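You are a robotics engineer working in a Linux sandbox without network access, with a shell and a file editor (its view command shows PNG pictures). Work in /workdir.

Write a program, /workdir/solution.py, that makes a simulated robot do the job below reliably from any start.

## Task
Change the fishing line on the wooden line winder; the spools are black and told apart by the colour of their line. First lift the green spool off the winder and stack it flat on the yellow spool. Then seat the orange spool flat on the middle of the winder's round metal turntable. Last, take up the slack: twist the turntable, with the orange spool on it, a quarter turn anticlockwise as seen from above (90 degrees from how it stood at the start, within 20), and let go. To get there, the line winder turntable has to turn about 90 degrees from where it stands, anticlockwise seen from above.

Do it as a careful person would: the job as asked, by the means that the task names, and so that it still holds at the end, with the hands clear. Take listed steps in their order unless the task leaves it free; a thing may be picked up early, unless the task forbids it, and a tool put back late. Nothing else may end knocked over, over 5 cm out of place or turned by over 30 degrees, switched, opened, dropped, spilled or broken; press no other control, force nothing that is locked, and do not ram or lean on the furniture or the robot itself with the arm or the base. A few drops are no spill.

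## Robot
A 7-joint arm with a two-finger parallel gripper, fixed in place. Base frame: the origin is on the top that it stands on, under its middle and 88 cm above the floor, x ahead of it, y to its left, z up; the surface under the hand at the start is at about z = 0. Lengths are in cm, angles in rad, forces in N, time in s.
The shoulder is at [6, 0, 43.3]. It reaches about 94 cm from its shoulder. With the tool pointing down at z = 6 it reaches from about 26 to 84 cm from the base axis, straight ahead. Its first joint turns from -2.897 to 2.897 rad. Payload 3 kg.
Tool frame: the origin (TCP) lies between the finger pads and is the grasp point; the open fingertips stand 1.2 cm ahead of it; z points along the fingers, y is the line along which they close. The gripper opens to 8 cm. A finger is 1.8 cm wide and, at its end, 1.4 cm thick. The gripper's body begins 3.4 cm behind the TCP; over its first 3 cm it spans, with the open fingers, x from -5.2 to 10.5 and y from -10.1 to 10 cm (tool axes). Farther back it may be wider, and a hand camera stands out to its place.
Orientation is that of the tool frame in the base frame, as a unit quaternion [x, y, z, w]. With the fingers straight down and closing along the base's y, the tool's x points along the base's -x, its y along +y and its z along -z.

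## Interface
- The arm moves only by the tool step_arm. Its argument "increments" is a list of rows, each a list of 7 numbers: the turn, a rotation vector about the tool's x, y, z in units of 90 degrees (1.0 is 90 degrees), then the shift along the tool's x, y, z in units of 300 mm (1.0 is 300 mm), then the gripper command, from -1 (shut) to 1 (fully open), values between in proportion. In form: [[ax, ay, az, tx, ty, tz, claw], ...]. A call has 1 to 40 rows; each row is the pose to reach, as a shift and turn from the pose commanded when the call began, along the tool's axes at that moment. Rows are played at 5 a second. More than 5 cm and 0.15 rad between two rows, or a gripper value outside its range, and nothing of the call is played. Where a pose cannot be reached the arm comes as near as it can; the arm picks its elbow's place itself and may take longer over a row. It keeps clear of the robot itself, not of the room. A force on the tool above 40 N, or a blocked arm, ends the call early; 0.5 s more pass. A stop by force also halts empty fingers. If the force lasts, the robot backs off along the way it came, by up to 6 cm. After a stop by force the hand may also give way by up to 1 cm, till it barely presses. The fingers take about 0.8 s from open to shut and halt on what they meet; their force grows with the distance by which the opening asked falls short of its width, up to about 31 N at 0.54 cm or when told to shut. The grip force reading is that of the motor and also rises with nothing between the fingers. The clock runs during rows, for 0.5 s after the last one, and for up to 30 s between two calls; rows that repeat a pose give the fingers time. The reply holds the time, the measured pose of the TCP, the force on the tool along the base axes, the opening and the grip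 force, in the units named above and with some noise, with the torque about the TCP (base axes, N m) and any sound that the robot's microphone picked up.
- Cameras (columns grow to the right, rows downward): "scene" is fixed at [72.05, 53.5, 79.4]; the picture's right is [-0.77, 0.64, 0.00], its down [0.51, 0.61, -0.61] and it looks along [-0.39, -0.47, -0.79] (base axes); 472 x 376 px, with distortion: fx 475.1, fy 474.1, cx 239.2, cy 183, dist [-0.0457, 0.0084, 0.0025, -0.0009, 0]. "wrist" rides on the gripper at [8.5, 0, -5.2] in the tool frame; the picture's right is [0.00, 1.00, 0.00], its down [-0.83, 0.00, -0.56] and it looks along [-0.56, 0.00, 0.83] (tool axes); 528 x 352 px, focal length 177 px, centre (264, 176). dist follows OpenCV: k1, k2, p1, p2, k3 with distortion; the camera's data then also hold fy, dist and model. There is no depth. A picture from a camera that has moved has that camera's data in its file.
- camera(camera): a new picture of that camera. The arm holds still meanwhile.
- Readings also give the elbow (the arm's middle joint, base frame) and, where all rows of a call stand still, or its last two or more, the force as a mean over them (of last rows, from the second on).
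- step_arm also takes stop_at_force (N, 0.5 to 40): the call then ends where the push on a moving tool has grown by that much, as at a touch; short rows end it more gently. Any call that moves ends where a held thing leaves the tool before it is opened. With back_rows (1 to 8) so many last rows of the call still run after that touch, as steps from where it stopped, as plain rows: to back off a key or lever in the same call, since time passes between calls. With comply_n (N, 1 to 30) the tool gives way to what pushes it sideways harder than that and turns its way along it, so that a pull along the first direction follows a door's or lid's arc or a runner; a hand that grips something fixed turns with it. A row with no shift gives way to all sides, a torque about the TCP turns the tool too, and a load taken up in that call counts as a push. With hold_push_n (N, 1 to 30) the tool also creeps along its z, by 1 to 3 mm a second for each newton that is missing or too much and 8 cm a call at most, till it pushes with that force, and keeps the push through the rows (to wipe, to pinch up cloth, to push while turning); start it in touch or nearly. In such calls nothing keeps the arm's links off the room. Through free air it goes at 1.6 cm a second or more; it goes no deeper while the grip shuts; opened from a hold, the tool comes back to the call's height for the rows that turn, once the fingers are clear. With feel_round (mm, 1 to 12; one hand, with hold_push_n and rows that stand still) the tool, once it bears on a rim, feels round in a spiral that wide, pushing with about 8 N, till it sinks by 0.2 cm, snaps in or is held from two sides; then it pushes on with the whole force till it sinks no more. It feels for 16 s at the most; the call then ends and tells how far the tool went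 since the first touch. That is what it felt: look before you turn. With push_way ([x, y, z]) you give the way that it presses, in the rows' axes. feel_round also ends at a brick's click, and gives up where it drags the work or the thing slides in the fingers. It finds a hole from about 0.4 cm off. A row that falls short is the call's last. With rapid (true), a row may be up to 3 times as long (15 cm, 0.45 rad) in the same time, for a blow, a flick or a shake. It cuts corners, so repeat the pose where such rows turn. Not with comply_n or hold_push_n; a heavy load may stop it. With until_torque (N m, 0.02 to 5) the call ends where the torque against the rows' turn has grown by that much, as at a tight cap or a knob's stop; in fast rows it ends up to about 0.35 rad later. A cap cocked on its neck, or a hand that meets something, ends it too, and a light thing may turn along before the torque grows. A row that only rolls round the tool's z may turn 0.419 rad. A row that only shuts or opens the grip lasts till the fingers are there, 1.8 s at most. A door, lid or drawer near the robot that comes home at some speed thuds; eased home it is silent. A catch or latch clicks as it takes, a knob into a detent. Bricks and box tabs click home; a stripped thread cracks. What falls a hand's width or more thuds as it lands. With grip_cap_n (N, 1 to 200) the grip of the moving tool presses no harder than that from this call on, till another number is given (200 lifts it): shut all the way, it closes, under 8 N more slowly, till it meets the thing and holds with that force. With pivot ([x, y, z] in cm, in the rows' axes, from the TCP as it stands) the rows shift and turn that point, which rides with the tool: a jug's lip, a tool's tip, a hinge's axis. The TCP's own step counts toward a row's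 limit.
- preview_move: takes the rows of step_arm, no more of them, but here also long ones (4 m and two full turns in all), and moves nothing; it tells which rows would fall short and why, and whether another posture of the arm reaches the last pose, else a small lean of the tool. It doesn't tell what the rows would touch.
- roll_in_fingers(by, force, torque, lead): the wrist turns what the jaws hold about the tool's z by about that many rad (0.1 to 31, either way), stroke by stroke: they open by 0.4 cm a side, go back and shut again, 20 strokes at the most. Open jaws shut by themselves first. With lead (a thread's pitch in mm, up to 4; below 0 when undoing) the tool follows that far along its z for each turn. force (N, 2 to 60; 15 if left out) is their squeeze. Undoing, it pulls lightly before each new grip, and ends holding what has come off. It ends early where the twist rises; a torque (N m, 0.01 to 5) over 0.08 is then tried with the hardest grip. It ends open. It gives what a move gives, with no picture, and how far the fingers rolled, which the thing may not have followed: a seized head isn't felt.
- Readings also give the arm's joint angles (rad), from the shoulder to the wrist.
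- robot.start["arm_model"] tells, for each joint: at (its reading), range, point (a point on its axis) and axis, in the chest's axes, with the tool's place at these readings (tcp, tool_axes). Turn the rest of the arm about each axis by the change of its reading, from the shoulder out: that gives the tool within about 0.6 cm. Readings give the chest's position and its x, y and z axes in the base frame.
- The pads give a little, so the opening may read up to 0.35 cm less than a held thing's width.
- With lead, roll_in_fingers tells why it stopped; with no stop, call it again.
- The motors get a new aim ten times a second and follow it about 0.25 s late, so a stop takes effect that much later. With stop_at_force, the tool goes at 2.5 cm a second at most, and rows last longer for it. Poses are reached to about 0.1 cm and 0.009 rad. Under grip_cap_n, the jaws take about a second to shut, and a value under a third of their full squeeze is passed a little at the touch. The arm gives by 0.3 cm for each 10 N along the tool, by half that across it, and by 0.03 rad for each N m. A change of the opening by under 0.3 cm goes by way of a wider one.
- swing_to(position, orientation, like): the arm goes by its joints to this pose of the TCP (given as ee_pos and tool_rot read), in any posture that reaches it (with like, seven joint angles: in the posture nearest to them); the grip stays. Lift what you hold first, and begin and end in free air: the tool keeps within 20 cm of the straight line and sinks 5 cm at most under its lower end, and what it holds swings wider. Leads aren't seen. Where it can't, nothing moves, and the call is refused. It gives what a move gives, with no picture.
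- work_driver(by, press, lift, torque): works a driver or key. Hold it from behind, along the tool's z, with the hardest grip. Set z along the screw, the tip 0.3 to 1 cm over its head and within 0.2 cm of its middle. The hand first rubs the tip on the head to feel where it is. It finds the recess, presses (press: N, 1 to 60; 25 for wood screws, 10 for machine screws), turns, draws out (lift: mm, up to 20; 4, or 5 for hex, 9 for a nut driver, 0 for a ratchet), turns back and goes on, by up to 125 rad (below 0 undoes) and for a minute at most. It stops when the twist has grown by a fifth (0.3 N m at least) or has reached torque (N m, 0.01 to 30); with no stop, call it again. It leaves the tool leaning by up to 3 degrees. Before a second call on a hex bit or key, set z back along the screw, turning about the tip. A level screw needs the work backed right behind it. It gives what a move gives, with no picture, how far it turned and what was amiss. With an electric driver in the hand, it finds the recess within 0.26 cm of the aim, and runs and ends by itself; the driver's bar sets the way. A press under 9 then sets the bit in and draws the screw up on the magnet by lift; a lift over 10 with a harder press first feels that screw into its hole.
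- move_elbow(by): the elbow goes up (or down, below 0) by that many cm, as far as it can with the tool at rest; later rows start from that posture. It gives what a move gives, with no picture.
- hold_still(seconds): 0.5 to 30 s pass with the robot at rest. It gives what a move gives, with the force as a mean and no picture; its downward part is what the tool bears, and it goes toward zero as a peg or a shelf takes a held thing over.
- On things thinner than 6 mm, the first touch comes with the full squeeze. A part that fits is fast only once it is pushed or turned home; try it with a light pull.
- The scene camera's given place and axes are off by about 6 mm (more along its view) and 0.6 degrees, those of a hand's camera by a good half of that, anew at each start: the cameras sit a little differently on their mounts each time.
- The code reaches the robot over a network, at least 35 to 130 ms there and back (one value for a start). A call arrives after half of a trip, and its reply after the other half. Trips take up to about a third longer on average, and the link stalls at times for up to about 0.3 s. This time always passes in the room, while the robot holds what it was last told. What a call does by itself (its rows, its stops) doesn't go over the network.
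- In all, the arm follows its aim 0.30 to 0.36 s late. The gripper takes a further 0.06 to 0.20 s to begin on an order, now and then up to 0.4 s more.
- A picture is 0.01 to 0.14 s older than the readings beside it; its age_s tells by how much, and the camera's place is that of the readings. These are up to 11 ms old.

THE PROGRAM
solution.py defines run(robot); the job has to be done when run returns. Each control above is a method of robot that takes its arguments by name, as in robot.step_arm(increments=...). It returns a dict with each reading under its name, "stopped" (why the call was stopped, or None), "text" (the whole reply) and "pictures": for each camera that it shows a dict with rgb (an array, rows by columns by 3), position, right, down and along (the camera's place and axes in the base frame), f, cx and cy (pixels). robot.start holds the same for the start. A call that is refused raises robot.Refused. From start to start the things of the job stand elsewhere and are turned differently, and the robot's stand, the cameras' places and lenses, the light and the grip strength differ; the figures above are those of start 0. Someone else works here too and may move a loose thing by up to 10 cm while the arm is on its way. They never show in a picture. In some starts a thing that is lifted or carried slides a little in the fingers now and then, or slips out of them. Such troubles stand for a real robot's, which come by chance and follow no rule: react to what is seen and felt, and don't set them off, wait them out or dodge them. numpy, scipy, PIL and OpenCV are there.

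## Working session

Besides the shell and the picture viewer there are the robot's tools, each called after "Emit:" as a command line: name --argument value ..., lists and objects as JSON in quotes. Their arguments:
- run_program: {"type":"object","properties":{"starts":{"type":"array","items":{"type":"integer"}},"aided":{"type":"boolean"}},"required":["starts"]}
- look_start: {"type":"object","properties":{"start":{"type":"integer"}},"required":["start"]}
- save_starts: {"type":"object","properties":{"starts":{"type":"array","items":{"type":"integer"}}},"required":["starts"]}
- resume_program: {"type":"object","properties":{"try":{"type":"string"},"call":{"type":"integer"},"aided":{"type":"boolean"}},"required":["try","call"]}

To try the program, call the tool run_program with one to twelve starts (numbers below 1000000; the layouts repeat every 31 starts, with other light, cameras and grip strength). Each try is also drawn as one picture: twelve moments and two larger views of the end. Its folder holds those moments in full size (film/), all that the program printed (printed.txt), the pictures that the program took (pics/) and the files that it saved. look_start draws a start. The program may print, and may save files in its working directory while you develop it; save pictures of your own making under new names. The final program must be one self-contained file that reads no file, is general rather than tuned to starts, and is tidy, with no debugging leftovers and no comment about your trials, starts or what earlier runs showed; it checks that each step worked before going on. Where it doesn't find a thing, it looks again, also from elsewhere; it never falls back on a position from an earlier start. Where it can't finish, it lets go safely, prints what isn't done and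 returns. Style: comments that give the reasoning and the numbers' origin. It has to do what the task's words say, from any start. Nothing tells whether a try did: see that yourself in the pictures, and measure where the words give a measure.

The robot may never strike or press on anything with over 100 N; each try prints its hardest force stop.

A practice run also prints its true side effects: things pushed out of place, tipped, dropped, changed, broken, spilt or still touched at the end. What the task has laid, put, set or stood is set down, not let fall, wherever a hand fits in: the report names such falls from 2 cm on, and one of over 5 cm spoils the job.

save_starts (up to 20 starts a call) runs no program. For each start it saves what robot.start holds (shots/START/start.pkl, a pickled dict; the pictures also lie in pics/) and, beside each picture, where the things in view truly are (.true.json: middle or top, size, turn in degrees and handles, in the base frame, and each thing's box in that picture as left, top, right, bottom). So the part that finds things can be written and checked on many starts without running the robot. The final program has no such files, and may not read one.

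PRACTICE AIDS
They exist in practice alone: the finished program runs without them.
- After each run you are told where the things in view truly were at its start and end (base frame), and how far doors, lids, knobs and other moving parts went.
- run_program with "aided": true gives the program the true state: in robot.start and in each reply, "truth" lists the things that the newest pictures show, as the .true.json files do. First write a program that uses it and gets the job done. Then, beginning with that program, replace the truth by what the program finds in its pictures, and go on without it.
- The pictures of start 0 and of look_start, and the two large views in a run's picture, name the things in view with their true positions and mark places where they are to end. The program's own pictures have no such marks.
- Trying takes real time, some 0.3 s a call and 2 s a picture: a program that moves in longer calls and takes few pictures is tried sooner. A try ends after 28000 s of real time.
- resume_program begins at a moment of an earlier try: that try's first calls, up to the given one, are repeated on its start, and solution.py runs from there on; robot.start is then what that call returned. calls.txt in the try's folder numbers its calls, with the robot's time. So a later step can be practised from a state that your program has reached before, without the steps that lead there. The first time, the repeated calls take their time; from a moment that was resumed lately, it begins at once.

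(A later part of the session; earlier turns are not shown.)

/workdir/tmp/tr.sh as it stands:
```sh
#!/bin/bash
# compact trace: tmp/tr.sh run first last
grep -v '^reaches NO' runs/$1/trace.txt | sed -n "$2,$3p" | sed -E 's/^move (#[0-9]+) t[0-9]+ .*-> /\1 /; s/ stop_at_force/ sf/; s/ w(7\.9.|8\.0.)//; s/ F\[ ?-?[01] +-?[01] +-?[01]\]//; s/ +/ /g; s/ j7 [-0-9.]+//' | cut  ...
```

```bash
cd /workdir; tmp/tr.sh 024_start31 1 400 150 | grep -A16 '^DROP'; for r in 36 46; do echo == $r; tmp/tr.sh 024_start$r 1 400 170 | grep -A70 '^DROP' | grep -v '^look' | grep -E 'find_fallen|workplace|retrieve|set_grip|TOUCH|sf|raised|search' ; done
```

```text
DROP
set_grip -1 w0.00
stack_green [] raised Slipped()
set_grip 1
#69 (58.6 12.3 9.0 270) L8 W-24 j5 0.6 step
#72 (56.7 16.9 15.0 112) L17 W-37 j5 1.0 
#76 (71.1 16.5 15.1 120) L14 W-30 j5 0.9 
#80 (51.7 20.8 15.0 120) L16 W-39 j5 1.0 
#82 (63.5 29.4 14.9 123) L14 W-37 j5 0.9 
#86 (51.7 20.9 15.1 212) L10 W-34 j5 0.7 
#88 (61.9 22.6 15.0 212) L11 W-32 j5 0.7 
#92 (68.9 21.1 15.0 303) L5 W-24 j5 0.3 
#100 (55.4 15.5 15.0 132) L16 W-36 j5 1.0 
#104 (51.8 20.9 15.0 132) L15 W-39 j5 0.9 
#106 (47.9 29.2 15.0 129) L15 W-43 j5 0.9 
#110 (47.3 22.0 15.0 219) L10 W-35 j5 0.7 
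#114 (54.3 21.4 15.0 309) L5 W-28 j5 0.3 
== 36
set_grip -1 w0.00
stack_green [] raised Slipped()
set_grip 1
find_fallen #76 [36.34 26.64 3.17] tilt 91 dir 15 truth [([36.3, 26.5, 3.2], 90), ([32.4, 23.9, 1.2], 0)]
#80 (37.4 26.8 3.8 370) L1 W-31 j5 0.3 sf
set_grip -1 w6.19
workplace (44.4 27.7 6.6 245)
#96 (44.5 27.9 4.2 245) w6.19 L18 W-45 j5 0.3 TOUCH sf P0.85
set_grip 1
retrieve green
find_fallen #118 [44.9 28.97 1.25] tilt 1 dir -31 truth [([44.9, 28.9, 1.2], 0)]
#122 (44.8 29.0 2.2 316) L5 W-33 j5 0.6 sf
set_grip -1 w0.02
set_grip 1
retrieve [] raised Blocked('the fingers did not close on the spool')
find_fallen #149 [47.22 37.91 1.17] tilt 0 dir -173 truth [([47.2, 37.8, 1.2], 0)]
#153 (47.2 37.9 2.5 322) L6 W-37 j5 0.5 sf
set_grip -1 w6.23
retrieve None
search yellow
#169 (32.4 23.9 4.9 352) w6.23 L0 W-31 j5 0.5 TOUCH sf
set_grip 1
== 46
set_grip -1 w0.00
seat_orange [] raised Slipped()
set_grip 1
find_fallen #136 [54.23 16.49 2.1 ] tilt 15 dir 134 truth [([54.3, 16.3, 2.1], 17)]
#142 (54.0 16.7 3.3 309) L5 W-25 j5 0.5 sf
set_grip -1 w0.00
set_grip 1
retrieve [] raised Blocked('the fingers did not close on the spool')
find_fallen #171 [56.52 25.27 1.27] tilt 1 dir -4 truth [([56.6, 25.2, 1.2], 0)]
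#177 (56.5 25.4 2.4 306) L6 W-29 j5 0.5 sf
set_grip -1 w6.20
retrieve None
#187 (61.0 10.1 4.7 260) w6.20 L10 W-24 j5 0.7 TOUCH sf
set_grip 1
#193 (60.5 8.1 8.0 260) L9 W-24 j5 0.7 sf
#197 (60.5 8.1 8.0 260) L9 W-24 j5 0.7 sf
#201 (58.8 10.0 8.0 180) L14 W-30 j5 1.0 sf
#203 (61.0 10.2 4.4 180) L14 W-28 j5 1.0 sf
set_grip -1 w6.22
set_grip 1
```

```bash
cd /workdir && ls && wc -l src/*.py && cat build.sh && cat src/p3_job.py
```

```text
build.sh
pics
runs
shots
solution.py
src
start0
tmp
    23 src/dev_drop.py
    65 src/dev_tail.py
  1234 src/main.py
   444 src/p1_vision.py
   196 src/p2_arm.py
   594 src/p3_job.py
  2556 total
#!/bin/bash
cd /workdir
cat src/p1_vision.py src/p2_arm.py src/p3_job.py > src/main.py
if [ "$1" = final ]; then cp src/main.py solution.py; else cat src/main.py src/dev_tail.py > solution.py; fi
python -c "import ast;ast.parse(open('solution.py').read())" && wc -l solution.py


# ----------------------------------------------------------------------------------- the job

# Support (see fit_spool) needed to believe a spool where it was last seen, and anywhere else.
CONFIRMS, DISCOVERS = 0.15, 0.28
# A spool counts as centred within this; that near the middle it can only lie flat.
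CENTRED = 0.5
QUARTER_TURN, TURN_TOLERANCE = np.pi / 2, np.radians(10)  # half of what the task allows


def raised(top):
    return top[2] > np.mean(LEVELS)


def hover(top, side):
    return pose(top + HOVER_BACK * heading(side), HOVER_Z, side)


def way_down(top, side):
    """From the close look to fingertips just above the spool, then straight down round it."""
    return [hover(top, side), pose(top, top[2] + 2.0, side), pose(top, top[2] - GRIP_DEPTH, side)]


class LineChange:
    def __init__(self, robot):
        self.robot = robot
        self.arm = Arm(robot)
        self.spools = {}      # colour -> place where it was last seen
        self.hints = []       # places of spools whose colour didn't show
        self.held = None      # colour of the spool in the fingers
        self.fallen = None    # colour of a spool that has slipped and may not be lying flat
        self.bad_poses = []   # where the hand met something, or didn't see what it came for
        self.fixed = outline((-22.5, 14.5), (-13.5, 20.5), 10.0)  # the plate that the arm stands on
        self.seat = None      # middle of the turntable's dish
        self.along = None     # direction from there to the reel
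        self.rim_phase = None
        self.turn = 0.0       # how far the turntable has turned
        self.turn_seen = False

    def local(self, points):
        """Points in the winder's frame; in_room is the way back."""
        return turned(points[..., :3] - at_height(self.seat, 0), -self.along)

    def in_room(self, points):
        return at_height(self.seat, 0) + turned(points, self.along)

    # Finding things

    def scene_hints(self, picture):
        """The three likeliest spools in a scene picture; good to about 2 cm, so only places to look at."""
        view, hints = View(picture), []
        for top in spool_candidates(view, SHOULDER, 80, 0.5):
            if all(apart(top, other) > 2 * SPOOL_R for other in hints):
                hints.append(top)
        return hints[:3]

    def survey(self):
        """Looks all round from above the spools, for the winder and for what stands in the hand's way."""
        arm = self.arm
        scene = self.robot.start["pictures"]["scene"]
        self.hints = self.scene_hints(scene)
        eye, along = np.array(scene["position"]), np.array(scene["along"])
        places = ([np.mean(self.hints, 0)] if self.hints else []) + self.hints + [eye - along * eye[2] / along[2]]
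        for place in places:
            height = max(arm.pose[2], OVER_REEL_Z)
            stand = in_the_open(pose(place, height, arm.pose[3]), height)
            routes = ([pose(arm.pose, height, arm.pose[3]), stand],
                      [*round_the_mast(), pose(stand, height, azimuth(stand) + np.pi)])
            route = next(filter(arm.reaches, routes), None)
            if route is None:
                continue
            arm.move(route)
            triples = [self.stereo_views(stand, azimuth(stand) + side) for side in np.radians((320, 250, 180, 110))]
            all_round = [views[0] for views in triples]
            place, angle, likeness = find_winder(all_round, stand, 40)
            if likeness > 0.6:  # the winder gives 0.7 to 1
                place, self.along = fit_board(all_round, place, angle)
                self.seat = at_height(place, SEAT_Z)
                self.map_obstacles(np.vstack([stereo_points(views) for views in triples]))
                for view in all_round:
                    self.recognise(view)
                return
        raise Stuck("the winder was not found")

    def stereo_views(self, stand, side):
        """Three views 3 cm apart: enough to tell a can's distance to about 1 cm."""
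        views = []
        for shift in (np.zeros(3), 3 * heading(side + np.pi / 2), 3 * heading(side + np.pi / 6)):
            self.arm.move([pose(stand[:3] + shift, OVER_REEL_Z, side)])
            views.append(self.arm.view())
        return views

    def map_obstacles(self, points):
        # Board, counter, reel and crank; then the wall and the cabinet behind the winder,
        # which are too plain for stereo.
        winder = np.vstack([outline(BOARD_XS, BOARD_YS, BOARD_Z), outline((7.3, 13.5), (-3.6, 1.6), 6.0),
                            outline((12.5, 25), (-5, 3), 20.0), outline((16, 22), (-11.5, -5), 20.0),
                            outline((-40, 40), (14, 15), 60.0), outline((38, 60), (-14, 14), 30.0)])
        # Of the stereo points, those well above a spool, off the winder and not alone are tall things.
        local = self.local(points)
        on_winder = (np.abs(local[:, 0] - 12) < 20) & (np.abs(local[:, 1]) < 7)
        tall = points[(points[:, 2] > 4.5) & (points[:, 2] < OVER_REEL_Z) & ~on_winder]
        tall = tall[cKDTree(tall).query_ball_point(tall, 2.0, return_length=True) >= 4]
        tall[:, 2] = np.maximum(tall[:, 2], 12.0)  # the top may not have shown; a can is 11.5 high
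        self.fixed = np.vstack([self.fixed, self.in_room(winder), np.unique(np.round(tall), axis=0)])

    def recognise(self, view, guesses=None):
        """Notes the spools that a wrist view shows, and returns their colours."""
        noted = {colour: top for colour, top in self.spools.items() if colour != self.held}
        if guesses is None:
            guesses = [*noted.values(), *spool_candidates(view, self.arm.pose, 30, 0.25)[:10]]
        fits = []
        for guess in guesses:
            top, support, measured = locate_spool(view, guess)
            # An empty place gives a likeness of 0.3 at most, and as much support.
            fits.append((spool_likeness(view, top) > 0.4 or support > 0.34, support, measured, top))
        found = {}
        for certain, support, measured, top in sorted(fits, key=lambda fit: fit[:2], reverse=True):
            gaps = {name: np.linalg.norm(top - place) for name, place in noted.items()}
            colour = line_colour(view, top)
            if colour is None and certain:  # in deep shadow, a spool is known by its place
                colour = next((name for name, gap in gaps.items() if gap < 2), None)
            taken = any(np.linalg.norm(top - other) < 2 for other in found.values())
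            if taken or not (measured or self.rests(top, colour)):
                continue
            known = gaps.get(colour, np.inf) < 2.5
            if colour is None:
                if certain and all(apart(top, hint) > SPOOL_R for hint in self.hints):
                    self.hints.insert(0, top)
            elif colour != self.held and colour not in found and support > (CONFIRMS if known else DISCOVERS):
                glimpse = known and np.linalg.norm(top - view.eye) > CLOSE  # can't better what is noted
                found[colour] = noted[colour] if glimpse else top
        # What was noted at those places before is no longer there.
        self.spools = {name: place for name, place in self.spools.items() if name == self.held
                       or all(np.linalg.norm(place - top) > 1.5 for top in found.values())} | found
        return set(found)

    def rests(self, top, colour):
        """Whether a spool could lie flat there: not in the air, and not sunk into the winder's board."""
        x, y, _ = self.local(top)
        if BOARD_XS[0] < x < BOARD_XS[1] and BOARD_YS[0] < y < BOARD_YS[1]:
            return raised(top)
        return not raised(top) or any(apart(top, place) < 2.5 and not raised(place)
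                                      for name, place in self.spools.items() if name not in (colour, self.held))

    def look(self):
        """Takes a wrist picture and notes the spools in it: held, lying about, or under another."""
        view = self.arm.view()
        if self.held:
            gripped = self.arm.pose[:3] + GRIP_DEPTH * UP
            top, support = fit_spool(view, gripped - 0.3 * UP, 1.2, 0.9)
            self.spools[self.held] = top if support > CONFIRMS else gripped
            view.hide_spool(self.spools[self.held])
        seen = self.recognise(view)
        for top in [self.spools[colour] for colour in seen]:
            if raised(top) and apart(top, self.seat) > RIM_R:
                view.hide_spool(top)
                seen |= self.recognise(view, [at_height(top, SPOOL_H)])
        return seen & set(self.spools)

    def search(self, colour):
        """Looks for a spool where it was, at the places hinted at, then in widening rings."""
        tried = [self.spools.pop(colour)] if colour in self.spools else []
        if tried and self.visit(tried[0]) and colour in self.look():
            return
        middle = tried[0] if tried else self.in_room((0, -22, 0))
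        self.hints = self.scene_hints(self.robot.camera(camera="scene")["pictures"]["scene"]) + self.hints
        rings = [*(middle + 10 * ring(6)), *(middle + 22 * ring(10))]
        for _ in range(24):
            taken = tried + [top for other, top in self.spools.items() if other != self.held]
            hints = [hint for hint in self.hints if all(apart(hint, other) > 4 for other in taken)]
            if not hints and not rings:
                break
            tried.append(min(hints, key=lambda hint: apart(hint, middle)) if hints else rings.pop(0))
            if self.visit(tried[-1]) and colour in self.look():
                return
        raise Stuck(f"the {colour} spool was not found")

    def visit(self, place, sides=None):
        """Brings a place into view from the side, if the hand can stand there freely."""
        def standpoint(side):
            if self.held:  # beside the place, so that the held spool doesn't hide it
                return [pose(place + 7 * heading(side + np.pi / 2), CARRY_Z, side)]
            return [pose(place + 5 * heading(side), OVER_CANS_Z, side)]
        x, y, _ = self.local(place)
        if y > 8 or x > 36 or not 20 < apart(place, (0, 0)) < 80:  # behind the winder, or out of reach
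            return False
        side = self.best_side(place, standpoint, 0.3, sides)
        try:
            if side is not None:
                self.travel(standpoint(side)[0])
        except Blocked:
            return False
        return side is not None

    def approach(self, colour, twist=0.0):
        """Hovers by a spool till a look finds it at rest where the look before did; returns its place.

        The side is chosen so that the hand can go down, and then turn by twist.
        """
        for _ in range(10):
            if colour not in self.spools:
                self.search(colour)
            top = self.spools[colour]

            def grasp(side):
                poses = way_down(top, side)
                return [*poses, *steps(poses[-1], [poses[-1] + (0, 0, 0, twist)], 1, 0.3)]
            side = self.best_side(top, grasp)
            if side is not None:
                self.travel(hover(top, side))
            if side is None or colour not in self.look():
                self.bad_poses.append(self.arm.pose)
                self.search(colour)
            elif np.linalg.norm(self.spools[colour] - top) < 0.3:
                return self.spools[colour]
        raise Blocked(f"the {colour} spool could not be seen at rest")

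    def find_fallen(self):
        """Middle and axis of the fallen spool, from three sides. On its edge it may have rolled some way."""
        last = self.spools[self.fallen]
        others = [top for colour, top in self.spools.items() if colour != self.fallen]
        places = [last, *(last + 15 * ring(6)), *(last + 32 * ring(10))]
        for _ in range(20):
            if not places:
                break
            place = places.pop(0)
            views = [self.arm.view() for sides in (SIDES[1:6], SIDES[10:15], SIDES[19:24])
                     if self.visit(place, azimuth(place) + sides)]
            found = len(views) > 1 and FallenSpoolFinder(views, self.fallen).find(place, others)
            if found:
                self.spools[self.fallen] = found[0] + SPOOL_H / 2 * UP
                if apart(found[0], place) < 7:  # from farther the fit is too rough to grip by
                    return found
                places.insert(0, found[0])
        raise Stuck(f"the {self.fallen} spool slipped and was not found again")

    # Getting about

    def obstacles(self, goal):
        """All that is in the way but what lies at the goal. A carried spool is kept from over the others."""
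        discs = [(top, SPOOL_R) for colour, top in self.spools.items() if colour != self.held]
        if not self.held:  # the turntable spins so freely that one brush would undo the turn
            discs.append((self.seat + SPOOL_H * UP, RIM_R))
        margin = (1.1 if self.held else 0.0) * UP
        return np.vstack([self.fixed] + [top + margin + radius * ring(16) for top, radius in discs
                                         if apart(top, goal) > 4])

    def best_side(self, place, poses_at, limit=np.inf, sides=None):
        """The side whose poses are in reach and have most room, or None. Of equals, the least turning wins."""
        now, options = self.arm.pose, []
        for side in [now[3], *(azimuth(place) + SIDES)] if sides is None else sides:
            poses = np.array(poses_at(side))
            turns = poses[:, 3] - azimuth(place)
            crowded = crowding(self.obstacles(poses[-1]), poses, self.held).max()
            failed = sum(np.linalg.norm((poses - bad) * (1, 1, 1, 5), axis=1).min() < 2.5 for bad in self.bad_poses)
            if SIDES[0] - 0.1 < turns.min() and turns.max() < SIDES[-1] + 0.1 and crowded < limit:
                options.append((20 * crowded + 10 * failed + abs(side - now[3]), side, list(poses)))
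        for _, side, poses in sorted(options, key=lambda option: option[0]):
            detour = [in_the_open(now, now[2]), in_the_open(poses[0], poses[0][2])]
            if self.arm.reaches(poses) or self.arm.reaches(detour + poses):
                return side
        return None

    def workplace(self, spots):
        """The nearest pose over one of these spots at which the hand has room to pitch both ways, or None."""
        obstacles = np.vstack([self.fixed] + [top + SPOOL_R * ring(16) for colour, top in self.spools.items()
                                              if colour != self.fallen])
< truncated lines 291-312 >
...)
            fronts = np.array([pose(spot, z, side) for spot in spots])
            self.go(fronts[np.maximum(crowding(self.obstacles(self.seat), fronts, self.held), 0.1).argmin()])
        if entering:
            self.mind_elbow(goal[3] - arm.pose[3])
        self.go(goal)

    def mind_elbow(self, turn):
        """Leans the elbow so that it stays on the side away from the wall while the hand turns that far.

        The arm shares a turn among its joints, which takes the elbow 4.5 cm to the right for each
        rad anticlockwise. Over the turntable, 5 cm toward the wall brings the forearm to the shelf.
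        """
        away = -np.sign(np.cos(azimuth(self.seat) - self.along))  # +1 where the free side is the arm's left
        needed = 3 + max(4.5 * turn * away, 0)
        if self.arm.lean() * away < needed:
            self.arm.lean_to((needed + 4) * away)

    def go(self, goal):
        """Takes the best of the straight way, the ways over the top and the ways round by one corner."""
        start, obstacles = self.arm.pose, self.obstacles(goal)
        middle = (start + goal) / 2
        routes = [[goal]]
        for z in (middle[2], OVER_CANS_Z, OVER_REEL_Z):
            routes.append([pose(start, z, start[3]), pose(goal, z, goal[3]), goal])
            routes.append([in_the_open(start, z), in_the_open(goal, z), goal])
        if np.linalg.norm((goal - start) * (1, 1, 1, 10)) > 3:
            routes += [[pose(corner, middle[2], side), goal] for corner in grid(middle[:3], 16, 4).reshape(-1, 3)
                       for side in (start[3], middle[3], goal[3]) if apart(corner, SHOULDER) > 30]
        unavoidable = crowding(obstacles, np.array([start, goal]), self.held).max()
        options = []
        for route in routes:
            poses = steps(start, route, 2.0, 0.2)
            crowded = crowding(obstacles, poses, self.held)
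            lengths = np.linalg.norm(np.diff(np.vstack([start, poses]), axis=0)[:, :2], axis=1)
            # Low down, an empty hand could meet something that the survey missed, so that way counts
            # double; high up, a spool that slips falls far, so that way is the last resort.
            risk = 30 * (poses[:, 2] > CARRY_Z + 1) if self.held else poses[:, 2] < OVER_CANS_Z - 0.5
            squeeze = np.maximum(crowded - 0.8 * unavoidable, 0).sum()
            if crowded.max() < max(0.6, unavoidable + 0.1):
                options.append((50 * squeeze + lengths @ (1 + risk) + len(poses), crowded.max(), route))
        for _, crowded, route in sorted(options, key=lambda option: option[0])[:30]:
            if self.arm.reaches(route):
                step = 2.0 if self.held else 3.5
                return self.feel_along(route, step) if crowded > 0.3 else self.arm.move(route, step)
        raise Blocked("there is no clear way")

    def feel_along(self, waypoints, step):
        """A slow move through a tight place. At a touch it backs off and notes the aim as a bad one."""
        start = self.arm.pose
        if self.arm.move(waypoints, step, stop_at_force=5):
            self.bad_poses.append(waypoints[-1])
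            planned = steps(start, waypoints, 0.5, 0.05)
            reached = np.linalg.norm((planned - self.arm.pose) * (1, 1, 1, 10), axis=1).argmin()
            self.arm.move([planned[max(reached - 5, 0)]], step)
            raise Blocked("the hand met something")

    # Handling

    def grasp(self, top):
        arm = self.arm
        self.feel_along(way_down(top, arm.pose[3])[1:], 1.0)
        arm.set_grip(SHUT)
        if not arm.holding:
            self.let_go()
            raise Blocked("the fingers did not close on the spool")

    def let_go(self):
        self.arm.set_grip(OPEN)
        self.held = None
        self.stand_up()

    def stand_up(self):
        self.arm.to_height(max(self.arm.pose[2], HOVER_Z), step=1.5)
        self.arm.pitch_to(0.0)

    def pick_up(self, colour, top):
        self.grasp(top)
        self.held = colour
        self.arm.to_height(CARRY_Z, step=1.0)

    def lower(self, place, z=1.5):
        """Goes down till it touches, or to z; at 1 cm/s, so that the arm's lag adds little to the 3 N."""
        return self.arm.move([pose(place, z, self.arm.pose[3])], 0.2, stop_at_force=3)

    def put_on(self, below):
        """Sets the held spool down on the middle of the spool of that colour, or of the turntable for None."""
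        arm, offset = self.arm, np.zeros(3)

        def resting_place():
            return (self.spools[below] if below else self.seat) + SPOOL_H * UP

        def in_sight():
            return below in self.look() | {None}
        for _ in range(7):
            if below and below not in self.spools:
                self.search(below)
            goal = resting_place()
            side = self.best_side(goal, lambda side: [pose(goal, z, side) for z in (CARRY_Z, goal[2] - GRIP_DEPTH)])
            if side is not None:
                self.travel(pose(goal - offset, CARRY_Z, side))
            if side is None or not in_sight():
                self.bad_poses.append(arm.pose)
                if below:
                    self.search(below)
                continue
            offset, goal = self.spools[self.held] - arm.pose[:3], resting_place()
            if apart(self.spools[self.held], goal) > CENTRED:
                continue
            arm.move([pose(goal - offset, CARRY_Z, side)])
            touched = self.lower(goal - offset, goal[2] - GRIP_DEPTH - 0.8)
            if touched and in_sight() and np.linalg.norm(self.spools[self.held] - resting_place()) < 1.5 * CENTRED:
                return self.let_go()
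            arm.to_height(CARRY_Z, step=1.0)
        self.fallen = self.held  # it may sit askew in the fingers
        raise Blocked("the spool could not be brought onto its place")

    def retrieve(self):
        """Takes up the fallen spool. Unless it lies flat with its lettering up, that is to right it by a stage.

        Set down at under 69 degrees (its corner's angle) it tips flat by itself; from 69 to 111
        it comes to stand on its edge.
        """
        arm, pitch, work = self.arm, 0.0, None
        if not self.held:
            middle, axis = self.find_fallen()
            tilt = np.degrees(np.arccos(axis[2]))
            # The pads take one flange by the ends of its level diameter, and the palm clears its top.
            grip = middle + FLANGE_OFFSET * (-axis if tilt > 135 else axis) + 0.6 * np.hypot(*axis[:2]) * UP

            def way(side):
                return [pose(grip, z, side) for z in (max(grip[2] + 5, HOVER_Z), grip[2])]
            work = self.workplace([grip]) if tilt > 170 else None
            square = [side for side in azimuth(grip) + SIDES if abs(axis @ heading(side + np.pi / 2)) < 0.1]
            side = self.best_side(grip, way, sides=square) if work is None else work[3]
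            if side is None:
                raise Blocked("the fallen spool is out of reach")
            self.travel(way(side)[0])
            if work is not None:
                arm.pitch_to(PITCH_UP)
                pitch = PITCH_DOWN
            elif 45 < tilt < 135:
                pitch = PITCH_UP if axis @ heading(side) > 0 else PITCH_DOWN
            self.pick_up(self.fallen, grip + GRIP_DEPTH * UP)
            if tilt < 8:
                self.fallen = None
                return
        if work is None:
            work = self.workplace(self.in_room(lattice(range(-12, 21, 4), range(-16, -33, -4), (0,))))
            if work is None:
                raise Stuck("there is no room to right the fallen spool")
            self.travel(work)
        arm.pitch_to(pitch)
        self.lower(work)
        self.spools[self.fallen] = at_height(arm.pose, SPOOL_H)
        self.let_go()

    def rim(self, colour, near, slack):
        """fit_rim in a new view, with the spool of that colour on the turntable."""
        view = self.arm.view()
        view.hide_spool(self.spools[colour])
        return fit_rim(view, near, slack)

    # The steps. Each returns True once it has seen that it is done; otherwise it acts and is called again.

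    def measure_turntable(self):
        """Calibrates the camera on the green spool, then finds the rim's middle and how it is turned."""
        arm, sightings = self.arm, []
        arm.camera_shift = np.zeros(3)
        top = self.spools.setdefault("green", self.seat + SPOOL_H * UP)
        top = at_height(top, LEVELS[1] if raised(top) else LEVELS[0])
        for side in self.along - np.radians((120, 75, 30)):  # the camera over the free bench, the hand off the reel
            self.travel(hover(top - 2.5 * heading(self.along), unwound(side, top)))
            sightings.append((arm.tool, *fit_spool(arm.view(), top, 2.4, 2.1)))
        shift, misfit = mount_shift([sighting[:2] for sighting in sightings], top[2])
        if misfit > 0.3 or np.linalg.norm(shift) > 2.5 or min(support for _, _, support in sightings) < CONFIRMS:
            self.search("green")  # it was moved meanwhile, or a fit went wrong
            return False
        arm.camera_shift = shift
        self.spools["green"] = np.mean([place + tool.apply(shift) for tool, place, _ in sightings], 0)
        near = self.spools["green"] if apart(top, self.seat) < RIM_R else self.seat
        # From nearly straight above, the dish's wall doesn't show under the rim and shift its outline.
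        side = unwound(self.along - np.pi / 2, near)
        self.travel(pose(near - 4.5 * heading(side), 13.0, side))
        centres, supports = self.rim("green", near, 1.8)
        if supports.max() < 0.2:  # the rim gives 0.35 to 0.55
            return False
        self.seat, self.rim_phase = at_height(centres[supports.argmax()], SEAT_Z), RIM_PHASES[supports.argmax()]
        for colour in ("yellow", "orange"):
            if colour not in self.spools:
                self.search(colour)
        return True

    def stack_green(self):
        if not self.held:
            top = self.approach("green")
            yellow = self.spools.get("yellow")
            if yellow is not None and np.linalg.norm(top - SPOOL_H * UP - yellow) < CENTRED:
                return True
            self.pick_up("green", top)
        self.put_on("yellow")
        return False

    def seat_orange(self):
        if not self.held:
            top = self.approach("orange")
            if np.linalg.norm(top - SPOOL_H * UP - self.seat) < CENTRED:
                return True
            self.pick_up("orange", top)
        self.put_on(None)
        return False

    def twist(self):
        """The turntable is wider than the gripper opens, so it is turned by the spool, pressed down on it."""
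        arm, before, wanted = self.arm, self.turn, QUARTER_TURN - self.turn
        if not self.seat_orange():
            self.turn_seen = False  # setting the spool anew may have nudged the turntable
            return False
        if self.turn_seen and abs(wanted) < TURN_TOLERANCE:
            return True
        top = self.approach("orange", wanted)
        self.mind_elbow(wanted)
        self.grasp(top)
        first_side, record = arm.pose[3], []
        ahead = (top - arm.pose[:3]) @ heading(first_side)  # the fingers centre the spool only between them
        try:
            while True:
                angle = arm.pose[3] - first_side
                record.append((angle, self.rim("orange", self.seat, 0.4)[1]))
                self.turn = self.turn_shown(before, record)
                # The rim looks the same every 30 degrees, so it is watched at least every 15.
                stroke = np.clip(QUARTER_TURN - self.turn, -RIM_PITCH / 2, RIM_PITCH / 2)
                if abs(stroke) < 0.07 or abs(angle + stroke) > abs(wanted) + 0.2 or len(record) > 8:
                    break
                side = arm.pose[3] + stroke
                arm.move([pose(self.seat - ahead * heading(side), arm.pose[2], side)], turn=0.06, hold_push_n=8)
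        finally:
            arm.to_height(arm.pose[2] + 0.3)  # the arm has given that much under the push
            self.let_go()
        record.append((angle, self.rim("orange", self.seat, 0.4)[1]))
        self.turn, self.turn_seen = self.turn_shown(before, record), True
        return False

    def turn_shown(self, before, record):
        """The turntable's turn that best explains the rim's looks, each noted as (hand's turn, supports).

        It may have begun a little off what was thought, and have lagged behind the hand or,
        where the spool sits off its middle, run ahead.
        """
        begun, share = np.meshgrid(before + np.radians(np.arange(-14, 15)), np.linspace(0, 1.2, 61))
        support = np.mean([np.interp(self.rim_phase + begun + share * angle, RIM_PHASES, supports, period=RIM_PITCH)
                           for angle, supports in record], 0)
        # Where the pictures leave it open, the plainest account wins: it followed the hand.
        best = (support - 0.02 * np.abs(1 - share) - 0.05 * np.abs(begun - before)).argmax()
        return (begun + share * record[-1][0]).flat[best]

    # The whole

    def persist(self, step):
        for _ in range(25):
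            try:
                if self.arm.pitch:  # the last try broke off half way
                    self.stand_up()
                if self.fallen:
                    self.retrieve()
                elif step():
                    return
            except Slipped:
                if self.held:
                    self.fallen, self.spools[self.held] = self.held, at_height(self.arm.pose, SPOOL_H)
                self.let_go()
            except Blocked as reason:
                print(f"Trying again: {reason}.")
        raise Stuck("it did not work in 25 tries")

    def leave(self):
        """Sets down whatever is still held, and takes the hand well clear."""
        if self.held:
            self.lower(self.arm.pose)
            self.let_go()
        if self.seat is not None:  # without the winder found, the hand has not come down
            self.travel(in_the_open(self.arm.pose, OVER_REEL_Z))


def run(robot):
    job = LineChange(robot)
    to_do = [("find the winder's turntable", job.measure_turntable),
             ("stack the green spool on the yellow one", job.stack_green),
             ("seat the orange spool on the turntable", job.seat_orange),
             ("turn the turntable a quarter turn", job.twist),
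             ("check that the stack still stands", job.stack_green)]
    try:
        job.survey()
        while to_do:
            job.persist(to_do[0][1])
            to_do.pop(0)
        print(f"Done; the turntable has turned {np.degrees(job.turn):.0f} degrees.")
    except (Stuck, Blocked, robot.Refused) as reason:
        print(f"Stopped: {reason}. Not done: " + "; ".join(name for name, _ in to_do) + ".")
    try:
        job.leave()
    except (Slipped, Blocked, robot.Refused):
        job.arm.set_grip(OPEN)
        print("The hand could not be taken clear.")
```

```bash
cd /workdir && sed -n 283,320p src/p3_job.py; cat src/p2_arm.py
```

```text
        For a long move the arm swings its elbow ahead of time, which over the winder could bring
        the forearm against the shelf on the wall.
        """
        arm = self.arm
        leaving, entering = (self.local(end)[1] > BOARD_YS[0] - 3 for end in (arm.pose, goal))
        if leaving != entering:
            z, side = CARRY_Z if self.held else OVER_CANS_Z, (goal if entering else arm.pose)[3]
            spots = self.in_room(lattice((-1, -7, 5), (-14, -20, -26), (0,)))
            fronts = np.array([pose(spot, z, side) for spot in spots])
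            self.go(fronts[np.maximum(crowding(self.obstacles(self.seat), fronts, self.held), 0.1).argmin()])
        if entering:
            self.mind_elbow(goal[3] - arm.pose[3])
        self.go(goal)

    def mind_elbow(self, turn):
        """Leans the elbow so that it stays on the side away from the wall while the hand turns that far.

        The arm shares a turn among its joints, which takes the elbow 4.5 cm to the right for each
        rad anticlockwise. Over the turntable, 5 cm toward the wall brings the forearm to the shelf.
        """
        away = -np.sign(np.cos(azimuth(self.seat) - self.along))  # +1 where the free side is the arm's left
        needed = 3 + max(4.5 * turn * away, 0)
        if self.arm.lean() * away < needed:
            self.arm.lean_to((needed + 4) * away)

    def go(self, goal):
        """Takes the best of the straight way, the ways over the top and the ways round by one corner."""
        start, obstacles = self.arm.pose, self.obstacles(goal)
        middle = (start + goal) / 2
        routes = [[goal]]
        for z in (middle[2], OVER_CANS_Z, OVER_REEL_Z):
            routes.append([pose(start, z, start[3]), pose(goal, z, goal[3]), goal])
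            routes.append([in_the_open(start, z), in_the_open(goal, z), goal])
        if np.linalg.norm((goal - start) * (1, 1, 1, 10)) > 3:
            routes += [[pose(corner, middle[2], side), goal] for corner in grid(middle[:3], 16, 4).reshape(-1, 3)
                       for side in (start[3], middle[3], goal[3]) if apart(corner, SHOULDER) > 30]
        unavoidable = crowding(obstacles, np.array([start, goal]), self.held).max()


# ------------------------------------------------------------------------------------ moving
# The fingers point down, so a pose is (x, y, z, side); side is the direction in which the wrist
# camera stands out from the hand. Only to right a fallen spool is the hand pitched.

SHOULDER = np.array([6.0, 0.0])
# Sides that the last joint allows, counted from the direction shoulder to hand.
SIDES = np.radians(np.arange(90, 331, 10))
OPEN, SHUT = 1.0, -1.0

# The pads take a spool this far below its top; on the turntable that leaves the fingertips
# (1.2 below the TCP) 0.35 above the rim.
GRIP_DEPTH = 0.35
# A carried spool clears the rim and a spool on the bench even when it has slid to the fingertips,
# and has less than 5 cm to fall if it slips out.
CARRY_Z = 6.6
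# For a close look: fingertips 2 cm above a stack, and set back so that the line shows under the flange.
HOVER_Z, HOVER_BACK = 8.0, 2.0
# Fingertips above a drinks can (11.5) and above the winder's reel (20).
OVER_CANS_Z, OVER_REEL_Z = 15.0, 24.0
# With the camera's side raised or lowered this far, the gripper's body stays 0.5 cm off the bench.
PITCH_UP, PITCH_DOWN = 0.85, -0.52
# A gap this wide between the hand and a thing needs no more care.
WIDE_GAP = 3.5


class Slipped(Exception):
    """The spool has left the fingers."""


class Blocked(Exception):
    """A move could not be made as planned; another way may do."""


class Stuck(Exception):
    """The job cannot go on."""


def pose(point, z, side):
    return np.array([point[0], point[1], z, side], float)


def azimuth(point):
    return np.arctan2(point[1] - SHOULDER[1], point[0] - SHOULDER[0])


def unwound(side, point):
    """The same side, within one turn from the direction shoulder to point, as the last joint counts it."""
    return azimuth(point) + (side - azimuth(point)) % (2 * np.pi)


def from_shoulder(angle, distance, z, side):
    return pose(SHOULDER + distance * heading(angle)[:2], z, side)


def in_the_open(at, z):
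    """The pose at height z, and far enough from the shoulder for the hand to turn freely."""
    return from_shoulder(azimuth(at), max(apart(at, SHOULDER), 36), z, at[3])


def round_the_mast():
    """The way out for an arm that reaches round the back of the mast on its own plate.

    The mast stands 30 cm from the shoulder, at 140 degrees. The hand goes out behind it, folds in
    high above the shoulder, passes it on the inside and comes down again on the robot's left.
    """
    legs = ((180, 48, 45, 280), (180, 14, 80, 360), (135, 14, 80, 315), (90, 14, 80, 270), (90, 44, 45, 270))
    return [from_shoulder(np.radians(angle), distance, z, np.radians(side)) for angle, distance, z, side in legs]


def steps(start, waypoints, step, turn):
    """Poses along straight legs through the waypoints, at most step cm and turn rad apart."""
    poses = [start]
    for goal in waypoints:
        change = goal - poses[-1]
        count = int(max(1, np.ceil(np.linalg.norm(change[:3]) / step), np.ceil(abs(change[3]) / turn)))
        poses += list(poses[-1] + change * np.arange(1, count + 1)[:, None] / count)
    return np.array(poses[1:])


def outline(xs, ys, top):
    """Points 1.5 cm apart round a rectangle, as obstacles that reach from the bench up to top."""
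    corners = [pose((xs[i], ys[j]), top, 0) for i, j in ((0, 0), (1, 0), (1, 1), (0, 1))]
    return steps(corners[-1], corners, 1.5, 1)[:, :3]


def crowding(obstacles, poses, holding):
    """For each pose, 0 where the hand has wide gaps all round and 1 or more where a part of it touches."""
    # Each part's back, front and half width in tool axes, and its underside above the TCP:
    # fingertips, fingers, body, camera, and a spool that has slid down a little.
    jaw = SPOOL_R if holding else 4.0
    parts = [(-1, 1, jaw + 1.5, -1.2), (-1.2, 1.2, jaw + 2.7, 1.0), (-5.2, 3.5, 10.1, 3.4), (0, 10.8, 3, 3.4)]
    if holding:
        parts.append((-SPOOL_R, SPOOL_R, SPOOL_R, GRIP_DEPTH - SPOOL_H - 0.5))
    obstacles = obstacles[cKDTree(poses[:, :2]).query(obstacles[:, :2])[0] < 16]
    dx, dy = obstacles[:, 0] - poses[:, :1], obstacles[:, 1] - poses[:, 1:2]
    cos, sin = np.cos(poses[:, 3:]), np.sin(poses[:, 3:])
    x, y = dx * cos + dy * sin, np.abs(dy * cos - dx * sin)
    total = 0
    for back, front, half, underside in parts:
        beside = np.hypot(x - np.clip(x, back, front), np.maximum(y - half, 0))
        above = 2.5 * (poses[:, 2:3] + underside - obstacles[:, 2])  # heights are known better than places
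        total = total + (1 - np.maximum(beside, above).min(1, initial=WIDE_GAP) / WIDE_GAP) ** 3
    return total


class Arm:
    def __init__(self, robot):
        self.robot = robot
        self.grip, self.holding, self.pitch = OPEN, False, 0.0
        self.camera_shift = np.zeros(3)
        self.read(robot.start)

    def read(self, reply):
        tcp = np.array(reply["ee_pos"], float)
        self.tool = Rotation.from_quat(reply["tool_rot"])
        self.width, self.joints = reply["gripper_width"], np.array(reply["joint angles"])
        x, y, _ = self.tool.apply((1, 0, 0))
        self.pose = np.r_[tcp, unwound(np.arctan2(y, x), tcp)]
        if self.holding and self.width < SPOOL_R:
            self.holding = False
            raise Slipped

    def rows(self, poses, pitch):
        tools = Rotation.from_rotvec((poses[:, 3:] - np.pi) * UP) * Rotation.from_rotvec((0, np.pi + pitch, 0))
        turns = (self.tool.inv() * tools).as_rotvec() / (np.pi / 2)
        shifts = self.tool.inv().apply(poses[:, :3] - self.pose[:3]) / 30
        return np.c_[turns, shifts, np.full(len(poses), self.grip)].tolist()

    def reaches(self, waypoints, pitch=0.0):
        rows = self.rows(steps(self.pose, waypoints, 15, 1.0), pitch)
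        return len(rows) <= 40 and "every row is in reach" in self.robot.preview_move(increments=rows)["text"]

    def move(self, waypoints, step=3.0, turn=0.13, **options):
        """Goes through the waypoints. True where the touch asked for by stop_at_force ended the move."""
        poses = steps(self.pose, [*waypoints, waypoints[-1]], step, turn)
        for first in range(0, len(poses), 40):
            reply = self.robot.step_arm(increments=self.rows(poses[first:first + 40], self.pitch), **options)
            self.read(reply)
            if reply["stopped"] and "as much as was asked" in reply["stopped"]:
                return True
            if reply["stopped"]:
                raise Blocked(reply["stopped"])
        if np.linalg.norm((self.pose - poses[-1]) * (1, 1, 1, 10)) > 1.5:
            raise Blocked("the arm fell short of its aim")
        return False

    def to_height(self, z, **options):
        return self.move([pose(self.pose, z, self.pose[3])], **options)

    def pitch_to(self, pitch):
        here, now = self.pose, np.arcsin(self.tool.apply((1, 0, 0))[2])
        if pitch != self.pitch:
            for step in np.linspace(now, pitch, int(abs(pitch - now) / 0.12) + 2)[1:]:
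                self.pitch = step
                self.move([here])

    def set_grip(self, grip):
        self.grip, self.holding = grip, False
        self.read(self.robot.step_arm(increments=[[0, 0, 0, 0, 0, 0, grip]] * 3))
        self.holding = abs(self.width - 2 * SPOOL_R) < 0.45  # the opening reads up to 0.35 cm too little

    def posture(self, joints):
        """The tool's place and turn at these joint angles, and how far left of the hand's line the elbow is."""
        model, turn, shift, points = self.robot.start["arm_model"], Rotation.identity(), np.zeros(3), []
        for at, axis, point, angle in zip(model["at"], model["axis"], model["point"], joints):
            points.append(turn.apply(point) + shift)
            turn = turn * Rotation.from_rotvec((angle - at) * np.array(axis))
            shift = points[-1] - turn.apply(point)
        tcp = turn.apply(model["tcp"]) + shift
        return tcp, turn, (points[3] - points[0]) @ heading(azimuth(tcp) + np.pi / 2)

    def lean(self):
        return self.posture(self.joints)[2]

    def lean_to(self, wanted):
        """Swings the elbow sideways as far as the joints allow; in steps of 5 cm the tool strays under 0.5 cm."""
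        limits = (np.array(self.robot.start["arm_model"]["range"]) + (0.1, -0.1)).T
        for _ in range(6):
            tcp, turn, lean = self.posture(self.joints)
            aim = lean + np.clip(wanted - lean, -5, 5)

            def misfit(joints):
                new_tcp, new_turn, new_lean = self.posture(joints)
                return np.r_[new_tcp - tcp, 20 * (new_turn * turn.inv()).as_rotvec(), new_lean - aim]
            fit = least_squares(misfit, np.clip(self.joints, *limits), bounds=limits)
            if abs(wanted - lean) < 1.5 or fit.cost > 0.01 or np.abs(fit.x - self.joints).max() > 1:
                return
            self.read(self.robot.swing_to(position=list(self.pose[:3]), orientation=list(self.tool.as_quat()),
                                          like=list(fit.x)))

    def view(self):
        view = View(self.robot.camera(camera="wrist")["pictures"]["wrist"], self.tool.apply(self.camera_shift))
        view.hide_hand(self.pose[:3], self.tool, self.width)
        return view
```

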